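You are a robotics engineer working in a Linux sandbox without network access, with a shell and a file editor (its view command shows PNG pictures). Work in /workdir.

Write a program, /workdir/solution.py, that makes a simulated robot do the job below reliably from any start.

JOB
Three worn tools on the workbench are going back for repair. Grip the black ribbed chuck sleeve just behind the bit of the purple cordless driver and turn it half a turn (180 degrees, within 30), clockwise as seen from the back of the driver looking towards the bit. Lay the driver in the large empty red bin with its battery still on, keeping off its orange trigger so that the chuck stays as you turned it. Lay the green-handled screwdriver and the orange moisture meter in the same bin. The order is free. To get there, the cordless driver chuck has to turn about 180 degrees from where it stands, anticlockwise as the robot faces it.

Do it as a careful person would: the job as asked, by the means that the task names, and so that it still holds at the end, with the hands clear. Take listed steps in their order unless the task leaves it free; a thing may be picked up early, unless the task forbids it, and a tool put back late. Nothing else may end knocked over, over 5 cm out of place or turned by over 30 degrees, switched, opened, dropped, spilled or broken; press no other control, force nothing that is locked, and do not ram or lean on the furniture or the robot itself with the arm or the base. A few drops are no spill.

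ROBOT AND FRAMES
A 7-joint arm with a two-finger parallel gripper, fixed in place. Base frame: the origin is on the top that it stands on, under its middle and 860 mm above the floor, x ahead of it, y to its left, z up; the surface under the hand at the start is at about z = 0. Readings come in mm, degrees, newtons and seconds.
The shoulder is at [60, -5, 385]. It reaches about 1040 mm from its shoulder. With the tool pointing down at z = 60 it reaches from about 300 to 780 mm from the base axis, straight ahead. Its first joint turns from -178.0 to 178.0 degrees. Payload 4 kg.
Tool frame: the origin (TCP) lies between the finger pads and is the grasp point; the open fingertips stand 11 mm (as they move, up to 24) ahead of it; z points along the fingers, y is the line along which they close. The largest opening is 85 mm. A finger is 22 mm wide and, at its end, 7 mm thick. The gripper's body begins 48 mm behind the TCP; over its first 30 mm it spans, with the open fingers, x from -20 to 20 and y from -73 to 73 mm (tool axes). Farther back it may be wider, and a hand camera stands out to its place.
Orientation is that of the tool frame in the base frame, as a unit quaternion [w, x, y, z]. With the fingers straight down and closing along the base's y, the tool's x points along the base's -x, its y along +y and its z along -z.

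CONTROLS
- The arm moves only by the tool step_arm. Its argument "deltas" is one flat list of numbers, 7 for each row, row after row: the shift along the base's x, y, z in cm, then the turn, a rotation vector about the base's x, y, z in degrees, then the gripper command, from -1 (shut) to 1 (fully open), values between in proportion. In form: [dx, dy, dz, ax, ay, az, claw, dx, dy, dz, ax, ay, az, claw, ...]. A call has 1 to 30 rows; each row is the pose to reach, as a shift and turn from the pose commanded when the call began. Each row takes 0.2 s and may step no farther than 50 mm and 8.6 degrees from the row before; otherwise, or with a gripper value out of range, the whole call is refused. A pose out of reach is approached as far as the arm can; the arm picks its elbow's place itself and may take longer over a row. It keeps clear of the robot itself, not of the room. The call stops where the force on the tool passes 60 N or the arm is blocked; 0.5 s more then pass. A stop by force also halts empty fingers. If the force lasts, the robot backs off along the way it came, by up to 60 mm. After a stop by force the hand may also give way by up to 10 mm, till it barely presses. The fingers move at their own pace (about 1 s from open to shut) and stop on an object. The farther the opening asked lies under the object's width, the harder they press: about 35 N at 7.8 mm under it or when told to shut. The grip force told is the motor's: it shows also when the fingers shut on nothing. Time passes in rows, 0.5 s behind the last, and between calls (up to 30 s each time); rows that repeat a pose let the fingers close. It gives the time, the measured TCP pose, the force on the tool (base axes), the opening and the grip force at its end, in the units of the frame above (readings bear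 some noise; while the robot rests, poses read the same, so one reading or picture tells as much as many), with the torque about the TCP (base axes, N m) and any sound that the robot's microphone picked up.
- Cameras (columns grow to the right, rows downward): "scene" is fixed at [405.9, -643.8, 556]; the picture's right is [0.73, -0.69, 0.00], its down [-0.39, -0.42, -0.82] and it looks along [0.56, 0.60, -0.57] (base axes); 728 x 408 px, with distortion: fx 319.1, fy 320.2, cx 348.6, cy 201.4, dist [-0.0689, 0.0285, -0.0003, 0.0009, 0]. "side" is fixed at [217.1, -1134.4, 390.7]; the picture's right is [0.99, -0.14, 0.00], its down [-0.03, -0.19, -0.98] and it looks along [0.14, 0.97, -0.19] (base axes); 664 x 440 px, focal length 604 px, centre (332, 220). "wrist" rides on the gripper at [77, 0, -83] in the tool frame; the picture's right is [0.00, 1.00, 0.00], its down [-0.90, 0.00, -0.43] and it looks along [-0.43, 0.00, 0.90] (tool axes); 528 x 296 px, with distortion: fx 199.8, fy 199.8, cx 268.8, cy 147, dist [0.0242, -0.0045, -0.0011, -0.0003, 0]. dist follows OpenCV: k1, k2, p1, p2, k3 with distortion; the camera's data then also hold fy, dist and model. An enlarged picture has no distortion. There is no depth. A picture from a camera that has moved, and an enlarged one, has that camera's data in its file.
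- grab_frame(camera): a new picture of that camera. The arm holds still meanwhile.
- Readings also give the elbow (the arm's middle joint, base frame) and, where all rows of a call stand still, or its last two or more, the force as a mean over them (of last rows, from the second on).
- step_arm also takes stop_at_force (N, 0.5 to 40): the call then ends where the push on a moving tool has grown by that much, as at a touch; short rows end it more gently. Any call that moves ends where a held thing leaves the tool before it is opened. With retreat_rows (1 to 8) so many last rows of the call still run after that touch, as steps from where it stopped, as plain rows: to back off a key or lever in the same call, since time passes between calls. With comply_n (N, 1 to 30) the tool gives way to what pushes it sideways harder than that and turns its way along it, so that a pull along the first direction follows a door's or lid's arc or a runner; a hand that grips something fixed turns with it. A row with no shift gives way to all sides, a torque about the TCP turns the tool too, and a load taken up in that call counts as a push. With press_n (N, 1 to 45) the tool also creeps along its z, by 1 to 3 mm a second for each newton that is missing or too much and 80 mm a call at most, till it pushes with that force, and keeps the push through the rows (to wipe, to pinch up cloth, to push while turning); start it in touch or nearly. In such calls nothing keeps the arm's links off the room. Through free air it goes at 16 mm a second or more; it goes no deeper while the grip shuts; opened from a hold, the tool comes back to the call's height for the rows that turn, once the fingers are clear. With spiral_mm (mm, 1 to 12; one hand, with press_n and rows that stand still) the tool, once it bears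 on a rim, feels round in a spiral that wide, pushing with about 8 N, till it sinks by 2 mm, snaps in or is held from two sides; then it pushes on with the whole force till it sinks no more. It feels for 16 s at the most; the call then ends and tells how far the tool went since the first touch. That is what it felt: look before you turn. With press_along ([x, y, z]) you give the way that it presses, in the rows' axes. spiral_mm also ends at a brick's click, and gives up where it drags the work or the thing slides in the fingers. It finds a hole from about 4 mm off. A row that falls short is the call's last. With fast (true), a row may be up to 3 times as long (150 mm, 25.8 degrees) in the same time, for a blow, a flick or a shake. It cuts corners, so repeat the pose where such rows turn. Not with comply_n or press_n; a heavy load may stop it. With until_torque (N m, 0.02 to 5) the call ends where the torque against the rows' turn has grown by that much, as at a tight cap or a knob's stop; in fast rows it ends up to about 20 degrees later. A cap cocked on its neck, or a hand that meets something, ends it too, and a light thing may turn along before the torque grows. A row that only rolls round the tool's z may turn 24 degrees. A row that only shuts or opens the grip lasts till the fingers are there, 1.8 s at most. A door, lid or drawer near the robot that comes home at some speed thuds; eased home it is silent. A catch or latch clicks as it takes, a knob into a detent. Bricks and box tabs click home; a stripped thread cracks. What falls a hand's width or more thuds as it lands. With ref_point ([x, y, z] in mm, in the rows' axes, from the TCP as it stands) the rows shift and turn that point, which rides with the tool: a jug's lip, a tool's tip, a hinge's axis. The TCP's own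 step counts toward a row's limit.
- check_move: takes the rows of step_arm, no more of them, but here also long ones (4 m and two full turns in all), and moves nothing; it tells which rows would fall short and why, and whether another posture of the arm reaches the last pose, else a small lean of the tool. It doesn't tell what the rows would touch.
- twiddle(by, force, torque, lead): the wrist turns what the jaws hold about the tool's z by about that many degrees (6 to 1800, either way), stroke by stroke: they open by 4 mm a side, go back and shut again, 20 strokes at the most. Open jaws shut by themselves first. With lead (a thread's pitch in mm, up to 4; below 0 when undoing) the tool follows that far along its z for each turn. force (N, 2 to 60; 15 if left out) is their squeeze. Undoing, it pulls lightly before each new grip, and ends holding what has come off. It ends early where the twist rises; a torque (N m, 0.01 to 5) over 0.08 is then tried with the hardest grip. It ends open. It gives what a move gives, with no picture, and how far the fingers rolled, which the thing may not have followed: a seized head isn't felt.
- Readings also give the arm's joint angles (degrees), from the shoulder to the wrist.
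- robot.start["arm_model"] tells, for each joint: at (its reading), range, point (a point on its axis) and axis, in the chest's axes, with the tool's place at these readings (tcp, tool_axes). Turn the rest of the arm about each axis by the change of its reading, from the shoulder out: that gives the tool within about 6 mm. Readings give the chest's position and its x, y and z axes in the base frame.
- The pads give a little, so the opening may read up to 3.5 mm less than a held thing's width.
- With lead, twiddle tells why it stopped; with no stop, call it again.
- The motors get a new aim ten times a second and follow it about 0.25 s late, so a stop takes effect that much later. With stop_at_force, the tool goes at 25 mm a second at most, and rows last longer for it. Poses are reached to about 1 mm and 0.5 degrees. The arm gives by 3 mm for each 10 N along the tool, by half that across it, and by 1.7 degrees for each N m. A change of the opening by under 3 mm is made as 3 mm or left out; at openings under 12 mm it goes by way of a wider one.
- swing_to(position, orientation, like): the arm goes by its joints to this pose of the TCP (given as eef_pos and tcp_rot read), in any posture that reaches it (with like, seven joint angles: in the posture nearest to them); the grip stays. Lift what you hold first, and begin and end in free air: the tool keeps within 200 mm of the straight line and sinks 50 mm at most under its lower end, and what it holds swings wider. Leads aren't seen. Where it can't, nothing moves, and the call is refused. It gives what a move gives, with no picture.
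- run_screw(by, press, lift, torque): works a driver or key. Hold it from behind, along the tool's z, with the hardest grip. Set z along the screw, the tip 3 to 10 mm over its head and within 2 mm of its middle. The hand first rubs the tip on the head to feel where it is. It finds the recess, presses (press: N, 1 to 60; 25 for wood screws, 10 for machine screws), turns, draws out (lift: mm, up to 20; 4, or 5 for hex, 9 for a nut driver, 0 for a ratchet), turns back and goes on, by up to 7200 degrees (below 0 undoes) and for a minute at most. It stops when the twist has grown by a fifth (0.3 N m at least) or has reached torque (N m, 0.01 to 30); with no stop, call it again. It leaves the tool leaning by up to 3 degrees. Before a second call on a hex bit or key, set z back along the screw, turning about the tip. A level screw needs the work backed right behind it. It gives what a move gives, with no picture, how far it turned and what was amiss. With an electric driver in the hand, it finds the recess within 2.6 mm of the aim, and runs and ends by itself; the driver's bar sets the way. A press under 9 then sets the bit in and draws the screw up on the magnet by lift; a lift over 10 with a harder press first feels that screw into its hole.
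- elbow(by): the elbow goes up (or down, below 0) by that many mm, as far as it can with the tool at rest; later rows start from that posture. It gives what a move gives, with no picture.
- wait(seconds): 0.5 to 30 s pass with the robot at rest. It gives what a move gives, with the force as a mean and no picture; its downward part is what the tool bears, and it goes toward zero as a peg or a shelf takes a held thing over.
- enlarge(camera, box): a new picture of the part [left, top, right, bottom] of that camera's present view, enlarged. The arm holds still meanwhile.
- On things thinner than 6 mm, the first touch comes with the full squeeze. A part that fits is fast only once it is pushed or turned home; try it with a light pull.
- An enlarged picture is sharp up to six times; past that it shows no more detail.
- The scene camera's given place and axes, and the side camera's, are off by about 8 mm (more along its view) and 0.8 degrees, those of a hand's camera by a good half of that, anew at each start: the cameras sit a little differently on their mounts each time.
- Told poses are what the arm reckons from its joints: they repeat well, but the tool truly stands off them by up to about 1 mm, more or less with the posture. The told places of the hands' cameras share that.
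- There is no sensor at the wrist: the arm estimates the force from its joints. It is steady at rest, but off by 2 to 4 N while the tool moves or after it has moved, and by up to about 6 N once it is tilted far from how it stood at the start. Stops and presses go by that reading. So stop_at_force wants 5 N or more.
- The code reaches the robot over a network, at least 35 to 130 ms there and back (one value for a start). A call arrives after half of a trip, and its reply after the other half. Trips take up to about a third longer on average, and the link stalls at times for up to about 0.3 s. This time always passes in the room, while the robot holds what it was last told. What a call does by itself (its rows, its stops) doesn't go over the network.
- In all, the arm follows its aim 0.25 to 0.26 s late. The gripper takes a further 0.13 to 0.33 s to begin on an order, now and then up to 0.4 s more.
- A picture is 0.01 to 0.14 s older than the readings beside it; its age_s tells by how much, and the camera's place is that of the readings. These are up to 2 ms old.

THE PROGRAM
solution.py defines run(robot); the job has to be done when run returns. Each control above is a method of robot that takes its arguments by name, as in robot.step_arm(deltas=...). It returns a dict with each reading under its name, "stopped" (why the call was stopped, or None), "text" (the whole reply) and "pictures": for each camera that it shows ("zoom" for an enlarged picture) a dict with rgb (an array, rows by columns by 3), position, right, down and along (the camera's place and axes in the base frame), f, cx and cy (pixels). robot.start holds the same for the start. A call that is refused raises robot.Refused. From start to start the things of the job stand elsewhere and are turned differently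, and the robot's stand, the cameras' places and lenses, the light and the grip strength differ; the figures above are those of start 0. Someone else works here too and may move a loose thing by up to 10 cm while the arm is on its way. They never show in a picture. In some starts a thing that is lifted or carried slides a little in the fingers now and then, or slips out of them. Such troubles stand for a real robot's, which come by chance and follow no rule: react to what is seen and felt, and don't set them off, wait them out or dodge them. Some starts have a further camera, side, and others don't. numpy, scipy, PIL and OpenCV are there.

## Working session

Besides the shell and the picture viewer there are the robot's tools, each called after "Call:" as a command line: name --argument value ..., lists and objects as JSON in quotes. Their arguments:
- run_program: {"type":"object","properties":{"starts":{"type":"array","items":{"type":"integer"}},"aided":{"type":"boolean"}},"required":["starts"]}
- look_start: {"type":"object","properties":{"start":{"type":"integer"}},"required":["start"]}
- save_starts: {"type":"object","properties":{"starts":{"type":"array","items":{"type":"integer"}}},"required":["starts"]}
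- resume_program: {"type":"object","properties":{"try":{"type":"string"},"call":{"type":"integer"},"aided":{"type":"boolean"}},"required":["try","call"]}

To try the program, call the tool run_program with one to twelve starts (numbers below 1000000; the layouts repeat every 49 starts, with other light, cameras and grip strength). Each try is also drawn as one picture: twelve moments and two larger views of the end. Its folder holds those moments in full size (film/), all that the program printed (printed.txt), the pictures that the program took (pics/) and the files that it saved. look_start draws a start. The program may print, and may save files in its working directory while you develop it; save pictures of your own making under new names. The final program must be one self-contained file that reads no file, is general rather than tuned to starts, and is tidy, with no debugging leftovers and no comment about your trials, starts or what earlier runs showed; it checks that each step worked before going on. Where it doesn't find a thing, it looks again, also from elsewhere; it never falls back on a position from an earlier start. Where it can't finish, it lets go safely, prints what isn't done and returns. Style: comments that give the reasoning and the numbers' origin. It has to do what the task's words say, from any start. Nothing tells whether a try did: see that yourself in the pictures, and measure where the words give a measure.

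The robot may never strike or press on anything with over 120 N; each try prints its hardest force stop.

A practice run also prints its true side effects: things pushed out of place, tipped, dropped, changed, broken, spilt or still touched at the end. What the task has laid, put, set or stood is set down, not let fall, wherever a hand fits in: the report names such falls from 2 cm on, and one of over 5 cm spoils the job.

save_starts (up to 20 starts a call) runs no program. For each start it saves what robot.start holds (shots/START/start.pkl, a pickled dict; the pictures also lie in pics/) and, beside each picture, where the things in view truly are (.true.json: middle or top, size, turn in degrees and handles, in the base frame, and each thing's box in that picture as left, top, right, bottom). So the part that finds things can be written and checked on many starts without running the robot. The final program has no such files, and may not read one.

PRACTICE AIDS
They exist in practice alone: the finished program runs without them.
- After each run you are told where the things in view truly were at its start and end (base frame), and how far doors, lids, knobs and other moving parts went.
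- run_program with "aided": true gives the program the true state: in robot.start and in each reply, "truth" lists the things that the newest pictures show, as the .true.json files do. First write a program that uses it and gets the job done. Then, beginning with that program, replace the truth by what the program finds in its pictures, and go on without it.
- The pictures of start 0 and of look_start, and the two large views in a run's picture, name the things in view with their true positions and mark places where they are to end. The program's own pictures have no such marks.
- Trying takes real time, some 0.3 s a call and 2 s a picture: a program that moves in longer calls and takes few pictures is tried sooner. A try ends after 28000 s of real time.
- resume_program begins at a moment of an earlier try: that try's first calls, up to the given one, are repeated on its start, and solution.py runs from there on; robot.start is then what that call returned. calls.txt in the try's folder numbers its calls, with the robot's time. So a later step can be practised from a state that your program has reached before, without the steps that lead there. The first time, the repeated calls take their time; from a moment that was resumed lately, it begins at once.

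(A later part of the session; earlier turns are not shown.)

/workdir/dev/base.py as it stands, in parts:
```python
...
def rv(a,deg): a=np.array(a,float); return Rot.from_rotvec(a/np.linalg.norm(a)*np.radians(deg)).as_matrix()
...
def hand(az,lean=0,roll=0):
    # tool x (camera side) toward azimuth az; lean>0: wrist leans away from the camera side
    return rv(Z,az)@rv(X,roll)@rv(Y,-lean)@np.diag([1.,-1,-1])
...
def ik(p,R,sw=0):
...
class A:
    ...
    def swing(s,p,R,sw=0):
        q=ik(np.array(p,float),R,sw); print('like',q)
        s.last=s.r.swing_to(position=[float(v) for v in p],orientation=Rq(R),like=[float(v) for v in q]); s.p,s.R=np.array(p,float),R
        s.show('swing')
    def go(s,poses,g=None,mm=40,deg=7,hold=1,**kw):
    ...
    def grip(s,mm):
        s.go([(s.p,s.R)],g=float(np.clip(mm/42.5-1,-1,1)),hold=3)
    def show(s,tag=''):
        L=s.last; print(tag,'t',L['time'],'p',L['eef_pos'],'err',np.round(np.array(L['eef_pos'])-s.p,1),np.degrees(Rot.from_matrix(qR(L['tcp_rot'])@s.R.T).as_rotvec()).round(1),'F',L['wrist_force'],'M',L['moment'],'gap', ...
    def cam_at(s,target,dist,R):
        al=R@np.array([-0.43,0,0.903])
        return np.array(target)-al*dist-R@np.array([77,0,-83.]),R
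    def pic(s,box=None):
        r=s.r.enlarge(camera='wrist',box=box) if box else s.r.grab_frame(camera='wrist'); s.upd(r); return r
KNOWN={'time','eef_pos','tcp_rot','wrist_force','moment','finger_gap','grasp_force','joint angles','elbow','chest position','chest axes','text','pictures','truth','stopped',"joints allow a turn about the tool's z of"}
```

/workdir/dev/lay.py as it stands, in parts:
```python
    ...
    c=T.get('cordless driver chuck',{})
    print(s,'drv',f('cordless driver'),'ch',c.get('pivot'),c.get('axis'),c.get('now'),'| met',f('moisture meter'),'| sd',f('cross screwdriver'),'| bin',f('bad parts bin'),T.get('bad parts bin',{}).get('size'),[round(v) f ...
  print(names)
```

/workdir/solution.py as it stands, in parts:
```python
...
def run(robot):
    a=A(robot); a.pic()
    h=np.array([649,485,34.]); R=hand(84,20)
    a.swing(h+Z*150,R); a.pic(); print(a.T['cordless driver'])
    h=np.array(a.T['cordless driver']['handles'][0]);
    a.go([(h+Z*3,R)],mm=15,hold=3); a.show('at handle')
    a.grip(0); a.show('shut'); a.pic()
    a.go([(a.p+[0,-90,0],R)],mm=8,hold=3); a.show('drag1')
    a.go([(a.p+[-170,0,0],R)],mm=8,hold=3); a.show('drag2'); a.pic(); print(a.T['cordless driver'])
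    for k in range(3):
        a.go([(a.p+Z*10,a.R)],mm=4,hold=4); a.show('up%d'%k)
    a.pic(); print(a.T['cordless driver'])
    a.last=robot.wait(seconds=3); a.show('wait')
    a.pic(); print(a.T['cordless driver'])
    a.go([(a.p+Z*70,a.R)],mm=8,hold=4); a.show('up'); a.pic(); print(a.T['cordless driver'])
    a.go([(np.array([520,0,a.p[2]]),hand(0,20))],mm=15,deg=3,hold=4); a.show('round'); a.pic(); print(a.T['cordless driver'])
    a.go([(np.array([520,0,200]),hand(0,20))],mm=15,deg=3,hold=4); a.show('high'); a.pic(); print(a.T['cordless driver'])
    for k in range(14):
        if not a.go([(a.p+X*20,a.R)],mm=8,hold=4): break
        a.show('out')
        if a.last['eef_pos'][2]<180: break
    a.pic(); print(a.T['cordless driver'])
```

View /workdir/runs/007_start36/film.png

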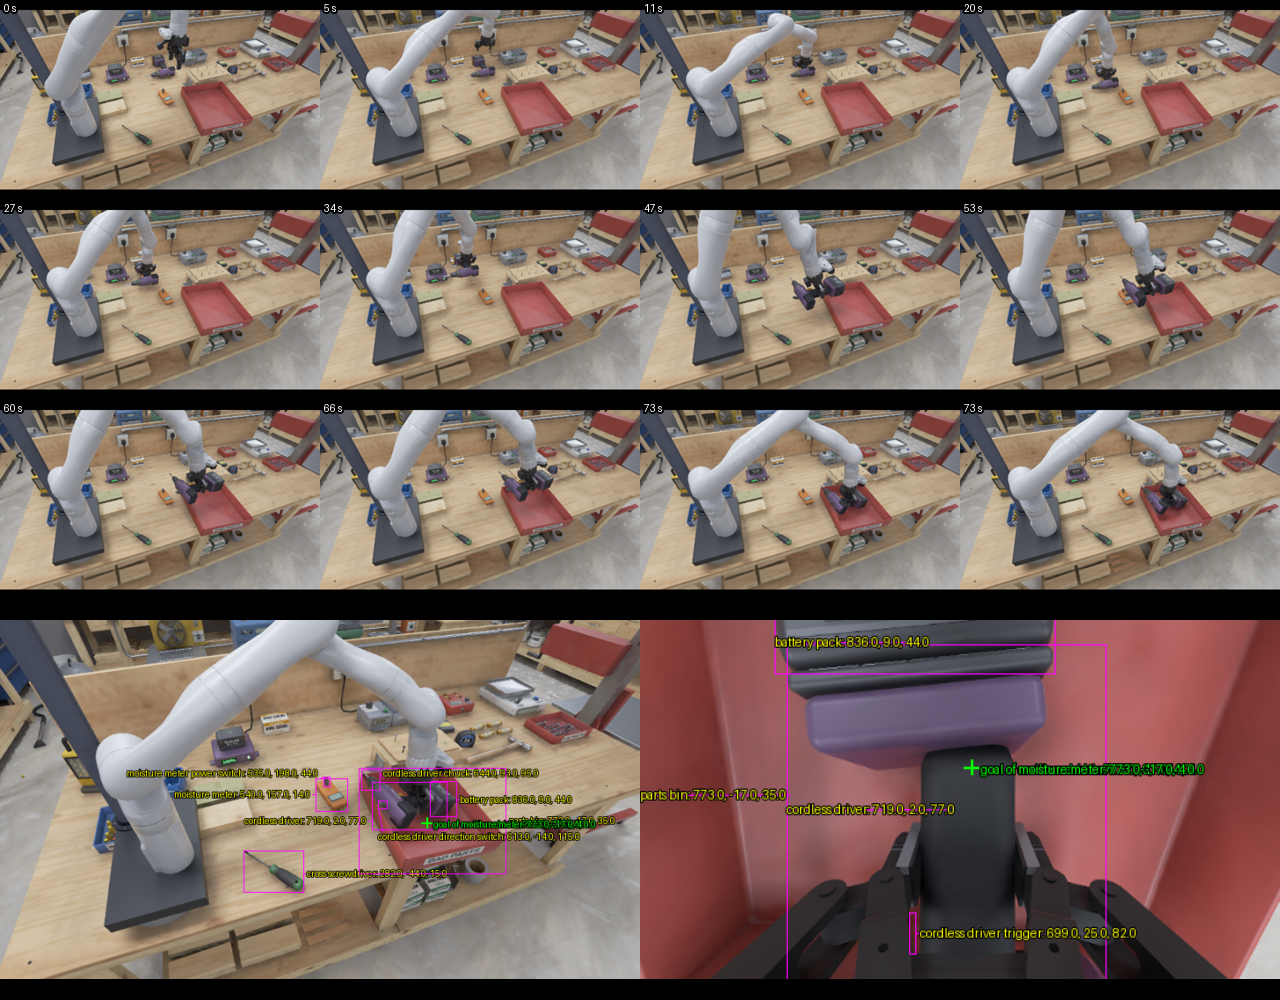

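```bash
cd /workdir; cat > dev/tq.py <<'E'
exec(open('dev/base.py').read())
def frames(q):
    R=rv(Z,q[0]); ax2=R@Y; R=R@rv(Y,q[1]); e=S+R@Z*LA; u1=R@Z
    R=R@rv(Z,-q[2]); ax4=R@Y; R=R@rv(Y,q[3]); w=e+R@Z*LB; u2=R@Z
    R=R@rv(Z,-q[4]); ax6=R@Y; R=R@rv(Y,q[5]); u3=R@Z
    return e,w,w+u3*LC,u1,u2,u3,ax2,ax4,ax6
def tq(q,F):
    e,w,t,u1,u2,u3,ax2,ax4,ax6=frames(q)
    ms=[(1.1636,S+u1*99.6),(1.1636,S+u1*328),(0.93,e+u2*75.5),(0.678,e+u2*272),(0.678,w+u3*45.5),(0.5,w+u3*135),(1.0,w+u3*215),(F/9.81,t)]
    f=lambda o,ax,L: sum(np.cross(p-o,[0,0,-9.81*m])@ax for m,p in L)/1000
    return np.array([f(S,ax2,ms),f(S,u1,ms),f(e,ax4,ms[2:]),f(e,u2,ms[2:]),f(w,ax6,ms[4:])])
if __name__=='__main__':
  print(tq([23,81,-38.5,42,29.3,50.9,36.7],10.4),frames([23,81,-38.5,42,29.3,50.9,36.7])[2])
  print(tq([15.3,53.2,31.8,70.7,-36.5,45.3,23.5],16))
  print(tq([14.8,66.3,33.1,65.1,-37.6,48.2,22.4],16))
  for z in [40,130]:
   for lean in [0,10,20,30,40]:
    for sw in [0,30,60,80]:
        out=[]
        for r in [560,600,640,680,720,760,800,840]:
            q=ik(np.array([60+r,0,z]),hand(0,lean),sw)
            out.append(np.nan if q is None else tq(q,16)[0])
        print(z,lean,sw,np.array(out).round(1))
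E
python3 dev/tq.py
```

```text
[35.81 -6.87  9.47 -1.    1.59] [641.11 482.6   31.98]
[35.01  6.25 13.68 -0.75  2.47]
[36.02  7.09 10.98 -0.14  1.4 ]
40 0 0 [32.5 34.5 36.6 38.7 40.7  nan  nan  nan]
40 0 30 [31.5 33.8 36.  38.3 40.6  nan  nan  nan]
40 0 60 [30.1 32.5 35.  37.7 40.4  nan  nan  nan]
40 0 80 [29.4 31.9 34.5 37.4 40.3  nan  nan  nan]
40 10 0 [31.1 33.2 35.2 37.3 39.4 41.4  nan  nan]
40 10 30 [30.  32.2 34.4 36.6 38.9 41.2  nan  nan]
40 10 60 [28.2 30.5 32.9 35.4 38.1 40.9  nan  nan]
40 10 80 [27.5 29.8 32.2 34.9 37.7 40.7  nan  nan]
40 20 0 [30.  32.  34.  36.1 38.1 40.2 42.2  nan]
40 20 30 [28.7 30.8 32.9 35.1 37.3 39.6 41.9  nan]
40 20 60 [26.7 28.8 31.  33.4 35.9 38.6 41.4  nan]
40 20 80 [25.8 27.9 30.2 32.7 35.3 38.1 41.1  nan]
40 30 0 [29.2 31.1 33.1 35.  37.  39.  41.1 43.1]
40 30 30 [27.8 29.8 31.8 33.9 36.  38.2 40.5 42.7]
40 30 60 [25.6 27.5 29.6 31.8 34.2 36.7 39.3 42. ]
40 30 80 [24.4 26.4 28.5 30.8 33.2 35.9 38.7 41.7]
40 40 0 [28.6 30.5 32.4 34.3 36.2 38.2 40.1 42.1]
40 40 30 [27.3 29.1 31.  33.  35.  37.1 39.3 41.5]
40 40 60 [24.8 26.6 28.5 30.5 32.8 35.1 37.6 40.2]
40 40 80 [23.3 25.1 27.1 29.2 31.5 34.  36.7 39.5]
130 0 0 [31.7 33.9 36.1 38.3 40.6  nan  nan  nan]
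130 0 30 [30.7 33.1 35.5 38.  40.5  nan  nan  nan]
130 0 60 [29.4 32.  34.7 37.5 40.4  nan  nan  nan]
130 0 80 [29.2 31.7 34.4 37.3 40.3  nan  nan  nan]
130 10 0 [30.2 32.4 34.6 36.8 39.  41.2  nan  nan]
130 10 30 [28.9 31.3 33.7 36.1 38.5 41.   nan  nan]
130 10 60 [27.4 29.8 32.4 35.  37.8 40.7  nan  nan]
130 10 80 [27.2 29.5 32.  34.7 37.6 40.6  nan  nan]
130 20 0 [29.  31.1 33.2 35.4 37.5 39.7 41.9  nan]
130 20 30 [27.4 29.6 32.  34.3 36.7 39.2 41.6  nan]
130 20 60 [25.7 27.9 30.3 32.8 35.5 38.3 41.2  nan]
130 20 80 [25.4 27.6 29.9 32.4 35.1 38.  41.   nan]
130 30 0 [28.  30.1 32.1 34.2 36.4 38.5 40.6 42.8]
130 30 30 [26.3 28.4 30.6 32.9 35.2 37.6 40.  42.4]
130 30 60 [24.5 26.5 28.7 31.  33.5 36.2 38.9 41.8]
130 30 80 [24.1 26.  28.2 30.5 33.  35.7 38.5 41.5]
130 40 0 [27.4 29.4 31.4 33.4 35.5 37.5 39.6 41.7]
130 40 30 [25.8 27.7 29.7 31.9 34.1 36.4 38.7 41. ]
130 40 60 [23.8 25.6 27.6 29.7 32.  34.5 37.1 39.8]
130 40 80 [23.1 24.9 26.8 28.9 31.3 33.8 36.4 39.3]
```

```bash
cd /workdir; cat > dev/e5.py <<'E'
def run(robot):
    import io,contextlib
    log=open('log.txt','w')
    with contextlib.redirect_stdout(log):
        try: run2(robot)
        except Exception as e:
            import traceback; traceback.print_exc(file=log)
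    log.close()
def run2(robot):
    a=A(robot); data=[]
    def shot(tag,box=None):
        r=a.pic(box); p=r['pictures']['zoom' if box else 'wrist']
        data.append(dict(tag=tag,pic=p,eef=a.last['eef_pos'],rot=a.last['tcp_rot'],gap=a.last['finger_gap'],truth=r.get('truth'),t=a.last['time']))
        pickle.dump(data,open('data.pkl','wb'))
    def camera(x,y,z,az,lean=25.5):
        R=hand(az,lean); return np.array([x,y,z])-R@np.array([77,0,-83.]),R
    p0=a.p; a0=np.degrees(np.arctan2(p0[1],p0[0]-60))
    def ring(az,r,z=490): return camera(60+r*np.cos(np.radians(az)),r*np.sin(np.radians(az)),z,az,25.5 if r>450 else 10)
    a.swing(*ring(a0,560)); shot('first')
    for d in [-45,45]:
        if 'cordless driver' not in a.T: a.swing(*ring(a0+d,560)); shot('more')
    b=a.T['cordless driver']['yaw']%360-180
    for az,r in [(-15,600),(15,600),(45,600),(60,380),(25,380),(-10,380)]:
        a.swing(*ring(b+az,r)); shot('survey')
    def near(n,z,dz=0):
        t=a.T[n]; c=np.array(t.get('centre',t.get('top'))); az=np.degrees(np.arctan2(c[1],c[0]-60))
        for lean in [25.5,35,45]:
            R=hand(az,lean); p,R=a.cam_at(c+rv(Z,az)@X*-dz,z,R); q=ik(p,R)
            if q is not None and q[3]>15: break
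        a.swing(p,R); shot(n); shot(n+' zoom',[132,50,396,198])
    near('bad parts bin',420,30); near('cordless driver',340,30)
    for n in ['moisture meter','cross screwdriver']:
        near(n,300,10)
        t=a.T[n]; c=np.array(t['centre'],float); az=t['yaw']+(90 if 'meter' in n else 0); az0=np.degrees(np.arctan2(c[1],c[0]-60))
        if 'meter' not in n: c=np.array(t['handles'][0])+rv(Z,az)@X*15
        if np.cos(np.radians(az-az0))<-0.1: az+=180
        R=hand(az); c[2]=27
        if ik(c+Z*150,R) is None or np.hypot(*c[:2])<330: print('skip',n); continue
        a.grip(76 if 'meter' in n else 55)
        a.swing(c+Z*150,R); shot('hover '+n); print(t,a.T[n])
        if np.linalg.norm(np.subtract(t['centre'],a.T[n]['centre']))>3: print('MOVED'); continue
        a.go([(c+Z*50,R)]); shot('low '+n);  print(a.T[n]); a.go([(c,R)],mm=10); a.show('down'); a.grip(0); a.show('shut'); shot('shut '+n); print(a.T[n])
        a.go([(c+Z*30,R)],mm=10,hold=3); a.show('lift')
        for d in [[0,0,100],[-50,0,130],[0,0,100],[0,0,30]]:
            a.go([(c+rv(Z,az0)@d,R)],mm=10,hold=3); a.show('carry'); shot('carry '+n); print(a.T[n])
        a.go([(c+Z*0.5,R)],mm=5,hold=3); a.show('put'); a.grip(76 if 'meter' in n else 55); a.go([(c+Z*200,R)]); a.grip(85)
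    shot('end')
E
cat dev/base.py dev/e5.py > solution.py
```

```text
(no output)
```

Call:
run_program --starts '[1,7,9,10,24,33,35,37]' --aided true

```text
start 1: the program ran to its end; ended at 92 s after 45 calls; force stops 0; side effects: none; picture: runs/008_start1/film.png
truly, at the start (base frame, mm): cordless driver chuck middle [733.0, -168.0, 34.0], turned to -0.0 degrees (shut 0.0, open 360.0); cross screwdriver middle [153.0, -206.0, 15.0], turned -24.0 degrees; bad parts bin top [605.0, -605.0, 4.0], turned 26.0 degrees; cordless driver middle [850.0, -189.0, 34.0], turned 135.0 degrees; moisture meter middle [709.0, -307.0, 14.0], turned 13.0 degrees; battery pack middle [615.0, 92.0, 84.0], turned -45.0 degrees; treated block middle [403.0, -7.0, 19.0], turned -44.0 degrees; battery charger plug middle [820.0, 141.0, 200.0], turned -45.0 degrees; pine block middle [325.0, -85.0, 19.0], turned -44.0 degrees; switch box middle [361.0, 148.0, 35.0], turned -55.0 degrees; battery charger cord middle [780.0, 134.0, 55.0]; box of wood screws middle [849.0, 42.0, 30.0], turned -47.0 degrees; duplex receptacle middle [240.0, 28.0, 13.0], turned -40.0 degrees; cordless driver trigger middle [820.0, -185.0, 34.0], slid to -0.0 (shut 0.0, open 8.0); cordless driver direction switch middle [774.0, -273.0, 40.0], turned to 0.0 degrees (shut 0.0, open 50.0); square outlet box middle [516.0, 332.0, 20.0], turned -39.0 degrees
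truly, at the end (base frame, mm): cordless driver chuck middle [734.0, -168.0, 34.0], turned to -0.0 degrees (shut 0.0, open 360.0); cross screwdriver middle [153.0, -206.0, 15.0], turned -24.0 degrees; bad parts bin top [605.0, -605.0, 4.0], turned 26.0 degrees; cordless driver middle [851.0, -189.0, 34.0], turned 135.0 degrees; moisture meter middle [751.0, -306.0, 14.0], turned 10.0 degrees; moisture meter power switch middle [758.0, -346.0, 44.0], turned to -0.0 degrees (shut 0.0, open 50.0); cordless driver direction switch middle [775.0, -273.0, 40.0], turned to 0.0 degrees (shut 0.0, open 50.0); black screw middle [795.0, -506.0, 102.0], slid to 0.0 (shut 0.0, open 25.0); cordless driver trigger middle [820.0, -185.0, 34.0], slid to -0.0 (shut 0.0, open 8.0); brass screw middle [838.0, -548.0, 102.0], slid to 0.0 (shut 0.0, open 25.0); second nail middle [909.0, -520.0, 102.0], slid to 0.0 (shut 0.0, open 25.0); battery pack middle [940.0, -106.0, 34.0], turned 135.0 degrees; parts bin middle [605.0, -605.0, 35.0], turned 26.0 degrees; label printer text dial middle [1084.0, -294.0, 82.0], turned to 0.0 degrees (shut 0.0, open 120.0); label printer print button middle [1082.0, -368.0, 77.0], slid to -0.0 (shut 0.0, open 5.0); box of wood screws middle [849.0, 42.0, 30.0], turned -47.0 degrees
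truly, parts that move: cordless driver chuck turns from 0 (shut) to 360 (open) degrees: -0 at the start, -0 to -0 on the way, -0 at the end; cordless driver trigger slides from 0 (shut) to 8 (open) mm: -0 at the start, -0 to -0 on the way, -0 at the end; cordless driver direction switch turns from 0 (shut) to 50 (open) degrees: 0 at the start, 0 to 1.8 on the way, 0 at the end; moisture meter power switch turns from 0 (shut) to 50 (open) degrees: -0 at the start, -0 to -0 on the way, -0 at the end; black screw slides from 0 (shut) to 25 (open) mm: 0 at the start, 0 to 0 on the way, 0 at the end; first nail slides from 0 (shut) to 25 (open) mm: 0 at the start, 0 to 0 on the way, 0 at the end; work light power switch turns from 0 (shut) to 50 (open) degrees: -0 at the start, -0 to -0 on the way, -0 at the end; brass screw slides from 0 (shut) to 25 (open) mm: 0 at the start, 0 to 0 on the way, 0 at the end

start 7: the program ran to its end; ended at 21 s after 11 calls; force stops 0; side effects: none; picture: runs/008_start7/film.png
truly, at the start (base frame, mm): cordless driver chuck middle [637.0, 400.0, 34.0], turned to -0.0 degrees (shut 0.0, open 360.0); cross screwdriver middle [355.0, 13.0, 15.0], turned 161.0 degrees; bad parts bin top [919.0, -11.0, 4.0], turned -109.0 degrees; cordless driver middle [735.0, 467.0, 34.0], turned 180.0 degrees; moisture meter middle [568.0, 185.0, 14.0], turned -20.0 degrees; moisture meter power switch middle [554.0, 147.0, 44.0], turned to -0.0 degrees (shut 0.0, open 50.0)
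truly, at the end (base frame, mm): cordless driver chuck middle [637.0, 400.0, 34.0], turned to -0.0 degrees (shut 0.0, open 360.0); cross screwdriver middle [355.0, 13.0, 15.0], turned 161.0 degrees; bad parts bin top [919.0, -11.0, 4.0], turned -109.0 degrees; cordless driver middle [735.0, 467.0, 34.0], turned 180.0 degrees; moisture meter middle [568.0, 185.0, 14.0], turned -20.0 degrees; treated block middle [290.0, 280.0, 19.0], turned 1.0 degrees; switch box middle [150.0, 360.0, 35.0], turned -10.0 degrees; pine block middle [290.0, 170.0, 19.0], turned 1.0 degrees; duplex receptacle middle [150.0, 190.0, 13.0], turned 5.0 degrees; battery pack middle [370.0, 500.0, 84.0], turned 0.0 degrees; work light power switch middle [-5.0, 448.0, 94.0], turned to -0.0 degrees (shut 0.0, open 50.0); wire nut middle [55.0, 286.0, 17.0], turned -10.0 degrees; wire nut middle [51.0, 204.0, 17.0], turned 10.0 degrees; wire nut middle [30.0, 220.0, 17.0], turned -98.0 degrees; wire nut middle [21.0, 263.0, 17.0], turned 89.0 degrees; parts bin middle [0.0, 240.0, 20.0], turned 0.0 degrees
truly, parts that move: cordless driver chuck turns from 0 (shut) to 360 (open) degrees: -0 at the start, -0 to -0 on the way, -0 at the end; moisture meter power switch turns from 0 (shut) to 50 (open) degrees: -0 at the start, -0 to -0 on the way, -0 at the end; cordless driver direction switch turns from 0 (shut) to 50 (open) degrees: 0 at the start, 0 to 0 on the way, 0 at the end; black screw slides from 0 (shut) to 25 (open) mm: 0 at the start, 0 to 0 on the way, 0 at the end; first nail slides from 0 (shut) to 25 (open) mm: 0 at the start, 0 to 0 on the way, 0 at the end; cordless driver trigger slides from 0 (shut) to 8 (open) mm: -0 at the start, -0 to -0 on the way, -0 at the end; work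 light power switch turns from 0 (shut) to 50 (open) degrees: -0 at the start, -0 to -0 on the way, -0 at the end

start 9: the program ran to its end; ended at 23 s after 13 calls; force stops 0; side effects: none; picture: runs/008_start9/film.png
truly, at the start (base frame, mm): cordless driver chuck middle [400.0, -537.0, 34.0], turned to -0.0 degrees (shut 0.0, open 360.0); cross screwdriver middle [14.0, -508.0, 15.0], turned -150.0 degrees; bad parts bin top [-1.0, -745.0, 4.0], turned 90.0 degrees; cordless driver middle [467.0, -635.0, 34.0], turned 90.0 degrees; moisture meter middle [73.0, -250.0, 14.0], turned -175.0 degrees; cordless driver direction switch middle [355.0, -640.0, 40.0], turned to 0.0 degrees (shut 0.0, open 50.0); moisture meter power switch middle [69.0, -210.0, 44.0], turned to -0.0 degrees (shut 0.0, open 50.0); black screw middle [205.0, -820.0, 102.0], slid to 0.0 (shut 0.0, open 25.0); pine block middle [170.0, -190.0, 19.0], turned -89.0 degrees; first nail middle [275.0, -830.0, 102.0], slid to 0.0 (shut 0.0, open 25.0)
truly, at the end (base frame, mm): cordless driver chuck middle [400.0, -537.0, 34.0], turned to -0.0 degrees (shut 0.0, open 360.0); cross screwdriver middle [14.0, -508.0, 15.0], turned -150.0 degrees; bad parts bin top [-1.0, -745.0, 4.0], turned 90.0 degrees; cordless driver middle [467.0, -635.0, 34.0], turned 90.0 degrees; moisture meter middle [73.0, -250.0, 14.0], turned -175.0 degrees; moisture meter power switch middle [69.0, -210.0, 44.0], turned to -0.0 degrees (shut 0.0, open 50.0); pine block middle [170.0, -190.0, 19.0], turned -89.0 degrees; treated block middle [280.0, -190.0, 19.0], turned -89.0 degrees; battery pack middle [500.0, -270.0, 84.0], turned -90.0 degrees; duplex receptacle middle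 [190.0, -50.0, 13.0], turned -85.0 degrees
truly, parts that move: cordless driver chuck turns from 0 (shut) to 360 (open) degrees: -0 at the start, -0 to -0 on the way, -0 at the end; cordless driver direction switch turns from 0 (shut) to 50 (open) degrees: 0 at the start, 0 to 0 on the way, 0 at the end; moisture meter power switch turns from 0 (shut) to 50 (open) degrees: -0 at the start, -0 to -0 on the way, -0 at the end; black screw slides from 0 (shut) to 25 (open) mm: 0 at the start, 0 to 0 on the way, 0 at the end; first nail slides from 0 (shut) to 25 (open) mm: 0 at the start, 0 to 0 on the way, 0 at the end; cordless driver trigger slides from 0 (shut) to 8 (open) mm: -0 at the start, -0 to -0 on the way, -0 at the end; brass screw slides from 0 (shut) to 25 (open) mm: 0 at the start, 0 to 0 on the way, 0 at the end; work light power switch turns from 0 (shut) to 50 (open) degrees: -0 at the start, -0 to -0 on the way, -0 at the end

start 10: the program ran to its end; ended at 24 s after 11 calls; force stops 0; side effects: none; picture: runs/008_start10/film.png
truly, at the start (base frame, mm): cordless driver chuck middle [537.0, 400.0, 34.0], turned to -0.0 degrees (shut 0.0, open 360.0); cross screwdriver middle [327.0, -44.0, 15.0], turned 120.0 degrees; bad parts bin top [644.0, 8.0, 4.0], turned 54.0 degrees; cordless driver middle [635.0, 467.0, 34.0], turned 180.0 degrees; moisture meter middle [440.0, 360.0, 14.0], turned 134.0 degrees; moisture meter power switch middle [470.0, 389.0, 44.0], turned to -0.0 degrees (shut 0.0, open 50.0); cordless driver direction switch middle [640.0, 354.0, 40.0], turned to 0.0 degrees (shut 0.0, open 50.0); parts bin middle [644.0, 8.0, 35.0], turned 54.0 degrees; black screw middle [820.0, 205.0, 102.0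], slid to 0.0 (shut 0.0, open 25.0); cordless driver trigger middle [610.0, 449.0, 34.0], slid to -0.0 (shut 0.0, open 8.0); pine block middle [190.0, 170.0, 19.0], turned 1.0 degrees; first nail middle [830.0, 275.0, 102.0], slid to 0.0 (shut 0.0, open 25.0); treated block middle [190.0, 280.0, 19.0], turned 1.0 degrees; brass screw middle [880.0, 205.0, 102.0], slid to 0.0 (shut 0.0, open 25.0); battery pack middle [270.0, 500.0, 84.0], turned 0.0 degrees
truly, at the end (base frame, mm): cordless driver chuck middle [537.0, 400.0, 34.0], turned to -0.0 degrees (shut 0.0, open 360.0); cross screwdriver middle [327.0, -44.0, 15.0], turned 120.0 degrees; bad parts bin top [644.0, 8.0, 4.0], turned 54.0 degrees; cordless driver middle [635.0, 467.0, 34.0], turned 180.0 degrees; moisture meter middle [440.0, 360.0, 14.0], turned 134.0 degrees; treated block middle [190.0, 280.0, 19.0], turned 1.0 degrees; battery pack middle [270.0, 500.0, 84.0], turned 0.0 degrees; pine block middle [190.0, 170.0, 19.0], turned 1.0 degrees; switch box middle [50.0, 360.0, 35.0], turned -10.0 degrees; duplex receptacle middle [50.0, 190.0, 13.0], turned 5.0 degrees; moisture meter power switch middle [470.0, 389.0, 44.0], turned to -0.0 degrees (shut 0.0, open 50.0)
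truly, parts that move: cordless driver chuck turns from 0 (shut) to 360 (open) degrees: -0 at the start, -0 to -0 on the way, -0 at the end; moisture meter power switch turns from 0 (shut) to 50 (open) degrees: -0 at the start, -0 to -0 on the way, -0 at the end; cordless driver direction switch turns from 0 (shut) to 50 (open) degrees: 0 at the start, 0 to 0 on the way, 0 at the end; black screw slides from 0 (shut) to 25 (open) mm: 0 at the start, 0 to 0 on the way, 0 at the end; cordless driver trigger slides from 0 (shut) to 8 (open) mm: -0 at the start, -0 to -0 on the way, -0 at the end; first nail slides from 0 (shut) to 25 (open) mm: 0 at the start, 0 to 0 on the way, 0 at the end; brass screw slides from 0 (shut) to 25 (open) mm: 0 at the start, 0 to 0 on the way, 0 at the end; second nail slides from 0 (shut) to 25 (open) mm: 0 at the start, 0 to 0 on the way, 0 at the end

start 24: the program ran to its end; ended at 43 s after 15 calls; force stops 0; side effects: none; picture: runs/008_start24/film.png
truly, at the start (base frame, mm): cordless driver chuck middle [769.0, -203.0, 34.0], turned to -0.0 degrees (shut 0.0, open 360.0); cross screwdriver middle [174.0, -218.0, 15.0], turned -86.0 degrees; bad parts bin top [660.0, -687.0, 4.0], turned -141.0 degrees; cordless driver middle [885.0, -225.0, 34.0], turned 135.0 degrees; moisture meter middle [769.0, -353.0, 14.0], turned 46.0 degrees; battery pack middle [651.0, 57.0, 84.0], turned -45.0 degrees; switch box middle [396.0, 113.0, 35.0], turned -55.0 degrees; work light power switch middle [348.0, 285.0, 94.0], turned to -0.0 degrees (shut 0.0, open 50.0); treated block middle [438.0, -42.0, 19.0], turned -44.0 degrees; wire nut middle [277.0, 129.0, 17.0], turned -55.0 degrees; duplex receptacle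 middle [276.0, -7.0, 13.0], turned -40.0 degrees; pine block middle [361.0, -120.0, 19.0], turned -44.0 degrees; battery charger plug middle [856.0, 106.0, 200.0], turned -45.0 degrees; square outlet box middle [552.0, 297.0, 20.0], turned -39.0 degrees; wire nut middle [236.0, 136.0, 17.0], turned 45.0 degrees; wire nut middle [216.0, 73.0, 17.0], turned -35.0 degrees
truly, at the end (base frame, mm): cordless driver chuck middle [769.0, -203.0, 34.0], turned to -0.0 degrees (shut 0.0, open 360.0); cross screwdriver middle [174.0, -218.0, 15.0], turned -86.0 degrees; bad parts bin top [660.0, -687.0, 4.0], turned -141.0 degrees; cordless driver middle [885.0, -225.0, 34.0], turned 135.0 degrees; moisture meter middle [769.0, -353.0, 14.0], turned 46.0 degrees; pine block middle [361.0, -120.0, 19.0], turned -44.0 degrees
truly, parts that move: cordless driver chuck turns from 0 (shut) to 360 (open) degrees: -0 at the start, -0 to -0 on the way, -0 at the end; work light power switch turns from 0 (shut) to 50 (open) degrees: -0 at the start, -0 to -0 on the way, -0 at the end; cordless driver direction switch turns from 0 (shut) to 50 (open) degrees: 0 at the start, 0 to 0 on the way, 0 at the end; moisture meter power switch turns from 0 (shut) to 50 (open) degrees: -0 at the start, -0 to -0 on the way, -0 at the end

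start 33: the program ran to its end; ended at 23 s after 11 calls; force stops 0; side effects: none; picture: runs/008_start33/film.png
truly, at the start (base frame, mm): cordless driver chuck middle [587.0, 400.0, 34.0], turned to -0.0 degrees (shut 0.0, open 360.0); cross screwdriver middle [442.0, 186.0, 15.0], turned -39.0 degrees; bad parts bin top [822.0, -36.0, 4.0], turned 86.0 degrees; cordless driver middle [685.0, 467.0, 34.0], turned 180.0 degrees; moisture meter middle [480.0, 399.0, 14.0], turned -133.0 degrees; pine block middle [240.0, 170.0, 19.0], turned 1.0 degrees; cordless driver direction switch middle [690.0, 354.0, 40.0], turned to 0.0 degrees (shut 0.0, open 50.0); moisture meter power switch middle [450.0, 427.0, 44.0], turned to -0.0 degrees (shut 0.0, open 50.0); treated block middle [240.0, 280.0, 19.0], turned 1.0 degrees; black screw middle [870.0, 205.0, 102.0], slid to 0.0 (shut 0.0, open 25.0)
truly, at the end (base frame, mm): cordless driver chuck middle [587.0, 400.0, 34.0], turned to -0.0 degrees (shut 0.0, open 360.0); cross screwdriver middle [442.0, 186.0, 15.0], turned -39.0 degrees; bad parts bin top [822.0, -36.0, 4.0], turned 86.0 degrees; cordless driver middle [685.0, 467.0, 34.0], turned 180.0 degrees; moisture meter middle [480.0, 399.0, 14.0], turned -133.0 degrees; treated block middle [240.0, 280.0, 19.0], turned 1.0 degrees; pine block middle [240.0, 170.0, 19.0], turned 1.0 degrees; switch box middle [100.0, 360.0, 35.0], turned -10.0 degrees; battery pack middle [320.0, 500.0, 84.0], turned 0.0 degrees; duplex receptacle middle [100.0, 190.0, 13.0], turned 5.0 degrees; wire nut middle [5.0, 287.0, 17.0], turned -10.0 degrees; work light power switch middle [-55.0, 448.0, 94.0], turned to -0.0 degrees (shut 0.0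, open 50.0); wire nut middle [1.0, 204.0, 17.0], turned 10.0 degrees; moisture meter power switch middle [450.0, 427.0, 44.0], turned to -0.0 degrees (shut 0.0, open 50.0)
truly, parts that move: cordless driver chuck turns from 0 (shut) to 360 (open) degrees: -0 at the start, -0 to -0 on the way, -0 at the end; cordless driver direction switch turns from 0 (shut) to 50 (open) degrees: 0 at the start, 0 to 0 on the way, 0 at the end; moisture meter power switch turns from 0 (shut) to 50 (open) degrees: -0 at the start, -0 to -0 on the way, -0 at the end; black screw slides from 0 (shut) to 25 (open) mm: 0 at the start, 0 to 0 on the way, 0 at the end; first nail slides from 0 (shut) to 25 (open) mm: 0 at the start, 0 to 0 on the way, 0 at the end; brass screw slides from 0 (shut) to 25 (open) mm: 0 at the start, 0 to 0 on the way, 0 at the end; cordless driver trigger slides from 0 (shut) to 8 (open) mm: -0 at the start, -0 to -0 on the way, -0 at the end; work light power switch turns from 0 (shut) to 50 (open) degrees: -0 at the start, -0 to -0 on the way, -0 at the end

start 35: the program ran to its end; ended at 22 s after 13 calls; force stops 0; side effects: none; picture: runs/008_start35/film.png
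truly, at the start (base frame, mm): cordless driver chuck middle [400.0, -687.0, 34.0], turned to -0.0 degrees (shut 0.0, open 360.0); cross screwdriver middle [61.0, -259.0, 15.0], turned 75.0 degrees; bad parts bin top [-1.0, -895.0, 4.0], turned 90.0 degrees; cordless driver middle [468.0, -785.0, 34.0], turned 90.0 degrees; moisture meter middle [66.0, -608.0, 14.0], turned 141.0 degrees; moisture meter power switch middle [92.0, -576.0, 44.0], turned to -0.0 degrees (shut 0.0, open 50.0)
truly, at the end (base frame, mm): cordless driver chuck middle [400.0, -687.0, 34.0], turned to -0.0 degrees (shut 0.0, open 360.0); cross screwdriver middle [61.0, -259.0, 15.0], turned 75.0 degrees; bad parts bin top [-1.0, -895.0, 4.0], turned 90.0 degrees; cordless driver middle [468.0, -785.0, 34.0], turned 90.0 degrees; moisture meter middle [66.0, -608.0, 14.0], turned 141.0 degrees; pine block middle [170.0, -340.0, 19.0], turned -89.0 degrees; treated block middle [280.0, -340.0, 19.0], turned -89.0 degrees; duplex receptacle middle [190.0, -200.0, 13.0], turned -85.0 degrees; switch box middle [360.0, -200.0, 35.0], turned -100.0 degrees; wire nut middle [204.0, -101.0, 17.0], turned -80.0 degrees; wire nut middle [287.0, -105.0, 17.0], turned -100.0 degrees; wire nut middle [220.0, -79.0, 17.0], turned 172.0 degrees; wire nut middle [263.0, -71.0, 17.0], turned 0.0 degrees
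truly, parts that move: cordless driver chuck turns from 0 (shut) to 360 (open) degrees: -0 at the start, -0 to -0 on the way, -0 at the end; moisture meter power switch turns from 0 (shut) to 50 (open) degrees: -0 at the start, -0 to -0 on the way, -0 at the end; cordless driver direction switch turns from 0 (shut) to 50 (open) degrees: 0 at the start, 0 to 0 on the way, 0 at the end; work light power switch turns from 0 (shut) to 50 (open) degrees: -0 at the start, -0 to -0 on the way, -0 at the end

start 37: the program ran to its end; ended at 24 s after 11 calls; force stops 0; side effects: none; picture: runs/008_start37/film.png
truly, at the start (base frame, mm): cordless driver chuck middle [687.0, 400.0, 34.0], turned to -0.0 degrees (shut 0.0, open 360.0); cross screwdriver middle [355.0, -58.0, 15.0], turned -166.0 degrees; bad parts bin top [863.0, -6.0, 4.0], turned 84.0 degrees; cordless driver middle [785.0, 467.0, 34.0], turned 180.0 degrees; moisture meter middle [521.0, 290.0, 14.0], turned 142.0 degrees; switch box middle [200.0, 360.0, 35.0], turned -10.0 degrees; battery pack middle [420.0, 500.0, 84.0], turned 0.0 degrees; work light power switch middle [45.0, 448.0, 94.0], turned to -0.0 degrees (shut 0.0, open 50.0); treated block middle [340.0, 280.0, 19.0], turned 1.0 degrees; wire nut middle [105.0, 286.0, 17.0], turned -10.0 degrees; duplex receptacle middle [200.0, 190.0, 13.0], turned 5.0 degrees; pine block middle [340.0, 170.0, 19.0], turned 1.0 degrees; wire nut middle [101.0, 204.0, 17.0], turned 10.0 degrees; square outlet box middle [180.0, 600.0, 20.0], turned 6.0 degrees; moisture meter power switch middle [546.0, 322.0, 44.0], turned to -0.0 degrees (shut 0.0, open 50.0); battery charger plug middle [530.0, 680.0, 200.0], turned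 0.0 degrees
truly, at the end (base frame, mm): cordless driver chuck middle [687.0, 400.0, 34.0], turned to -0.0 degrees (shut 0.0, open 360.0); cross screwdriver middle [355.0, -58.0, 15.0], turned -166.0 degrees; bad parts bin top [863.0, -6.0, 4.0], turned 84.0 degrees; cordless driver middle [785.0, 467.0, 34.0], turned 180.0 degrees; moisture meter middle [521.0, 290.0, 14.0], turned 142.0 degrees; switch box middle [200.0, 360.0, 35.0], turned -10.0 degrees; work light power switch middle [45.0, 448.0, 94.0], turned to -0.0 degrees (shut 0.0, open 50.0); duplex receptacle middle [200.0, 190.0, 13.0], turned 5.0 degrees; treated block middle [340.0, 280.0, 19.0], turned 1.0 degrees; wire nut middle [105.0, 286.0, 17.0], turned -10.0 degrees; wire nut middle [101.0, 204.0, 17.0], turned 10.0 degrees; pine block middle [340.0, 170.0, 19.0], turned 1.0 degrees; wire nut middle [71.0, 263.0, 17.0], turned 89.0 degrees; wire nut middle [80.0, 220.0, 17.0], turned -98.0 degrees; parts bin middle [50.0, 240.0, 20.0], turned 0.0 degrees; wire nut middle [32.0, 285.0, 17.0], turned 45.0 degrees
truly, parts that move: cordless driver chuck turns from 0 (shut) to 360 (open) degrees: -0 at the start, -0 to -0 on the way, -0 at the end; work light power switch turns from 0 (shut) to 50 (open) degrees: -0 at the start, -0 to -0 on the way, -0 at the end; moisture meter power switch turns from 0 (shut) to 50 (open) degrees: -0 at the start, -0 to -0 on the way, -0 at the end; cordless driver direction switch turns from 0 (shut) to 50 (open) degrees: 0 at the start, 0 to 0 on the way, 0 at the end
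```

```bash
cd /workdir; for s in 7 9 10 24 33 35 37; do tail -n 1 runs/008_start$s/log.txt | cut -c1-250; done; cut -c1-200 runs/008_start1/log.txt | grep -v like | tail -24 | cut -c1-170; cat runs/008_start24/calls.txt | tr '\n' ';'
```

```text
Refused: it found no way there; nothing moved
Refused: it found no way there; nothing moved
Refused: it found no way there; nothing moved
Refused: it found no way there; nothing moved
Refused: it found no way there; nothing moved
Refused: it found no way there; nothing moved
Refused: it found no way there; nothing moved
{'name': 'moisture meter', 'centre': [730.0, -308.0, 14.0], 'size': [56.0, 143.0, 28.0], 'yaw': 13.0, 'tilt': 0, 'foot_top_z': [0.0, 28.0]}
carry t 80.5 p [709.4, -306.9, 126.9] err [ 0.4  0.1 -0.1] [-0.2  0.1 -0. ] F [-0.6, -0.3, 0.4] M [0.0, -0.09, -0.08] gap 30.0 16.6 q [-25.2, 76.0, 0.6, 23.1, -0.3, 80.9,
{'name': 'moisture meter', 'centre': [730.0, -308.0, 14.0], 'size': [56.0, 143.0, 28.0], 'yaw': 13.0, 'tilt': 0, 'foot_top_z': [0.0, 28.0]}
carry t 83.5 p [708.9, -307.2, 56.9] err [-0.1 -0.2 -0.1] [-0.2  0.1 -0. ] F [-0.4, 0.0, 0.8] M [-0.01, 0.03, -0.04] gap 30.0 16.5 q [-25.2, 81.0, 0.8, 24.5, -0.6, 74.6, 
{'name': 'moisture meter', 'centre': [730.0, -308.0, 14.0], 'size': [56.0, 143.0, 28.0], 'yaw': 13.0, 'tilt': 0, 'foot_top_z': [0.0, 28.0]}
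put t 86.0 p [710.5, -307.6, 32.1] err [ 1.5 -0.6  4.6] [-0.2 -0.  -0. ] F [-1.9, 1.2, 4.3] M [-0.16, -0.04, -0.08] gap 30.0 16.1 q [-25.2, 83.5, 0.9, 23.3, -0.8, 73.1, -
Traceback (most recent call last):
  File "solution.py", line 68, in run
    try: run2(robot)
         ~~~~^^^^^^^
  File "solution.py", line 96, in run2
    near(n,300,10)
    ~~~~^^^^^^^^^^
  File "solution.py", line 93, in near
    a.swing(p,R); shot(n); shot(n+' zoom',[132,50,396,198])
    ~~~~~~~^^^^^
  File "solution.py", line 34, in swing
Refused: it found no way there; nothing moved
1 7.8 s swing_to;2 8.0 s grab_frame;3 12.0 s swing_to;4 12.1 s grab_frame;5 14.4 s swing_to;6 14.6 s grab_frame;7 16.8 s swing_to;8 16.9 s grab_frame;9 25.0 s swing_to;10 25.1 s grab_frame;11 40.6 s swing_to;12 40.7 s grab_frame;13 43.1 s swing_to;14 43.2 s grab_frame;
```

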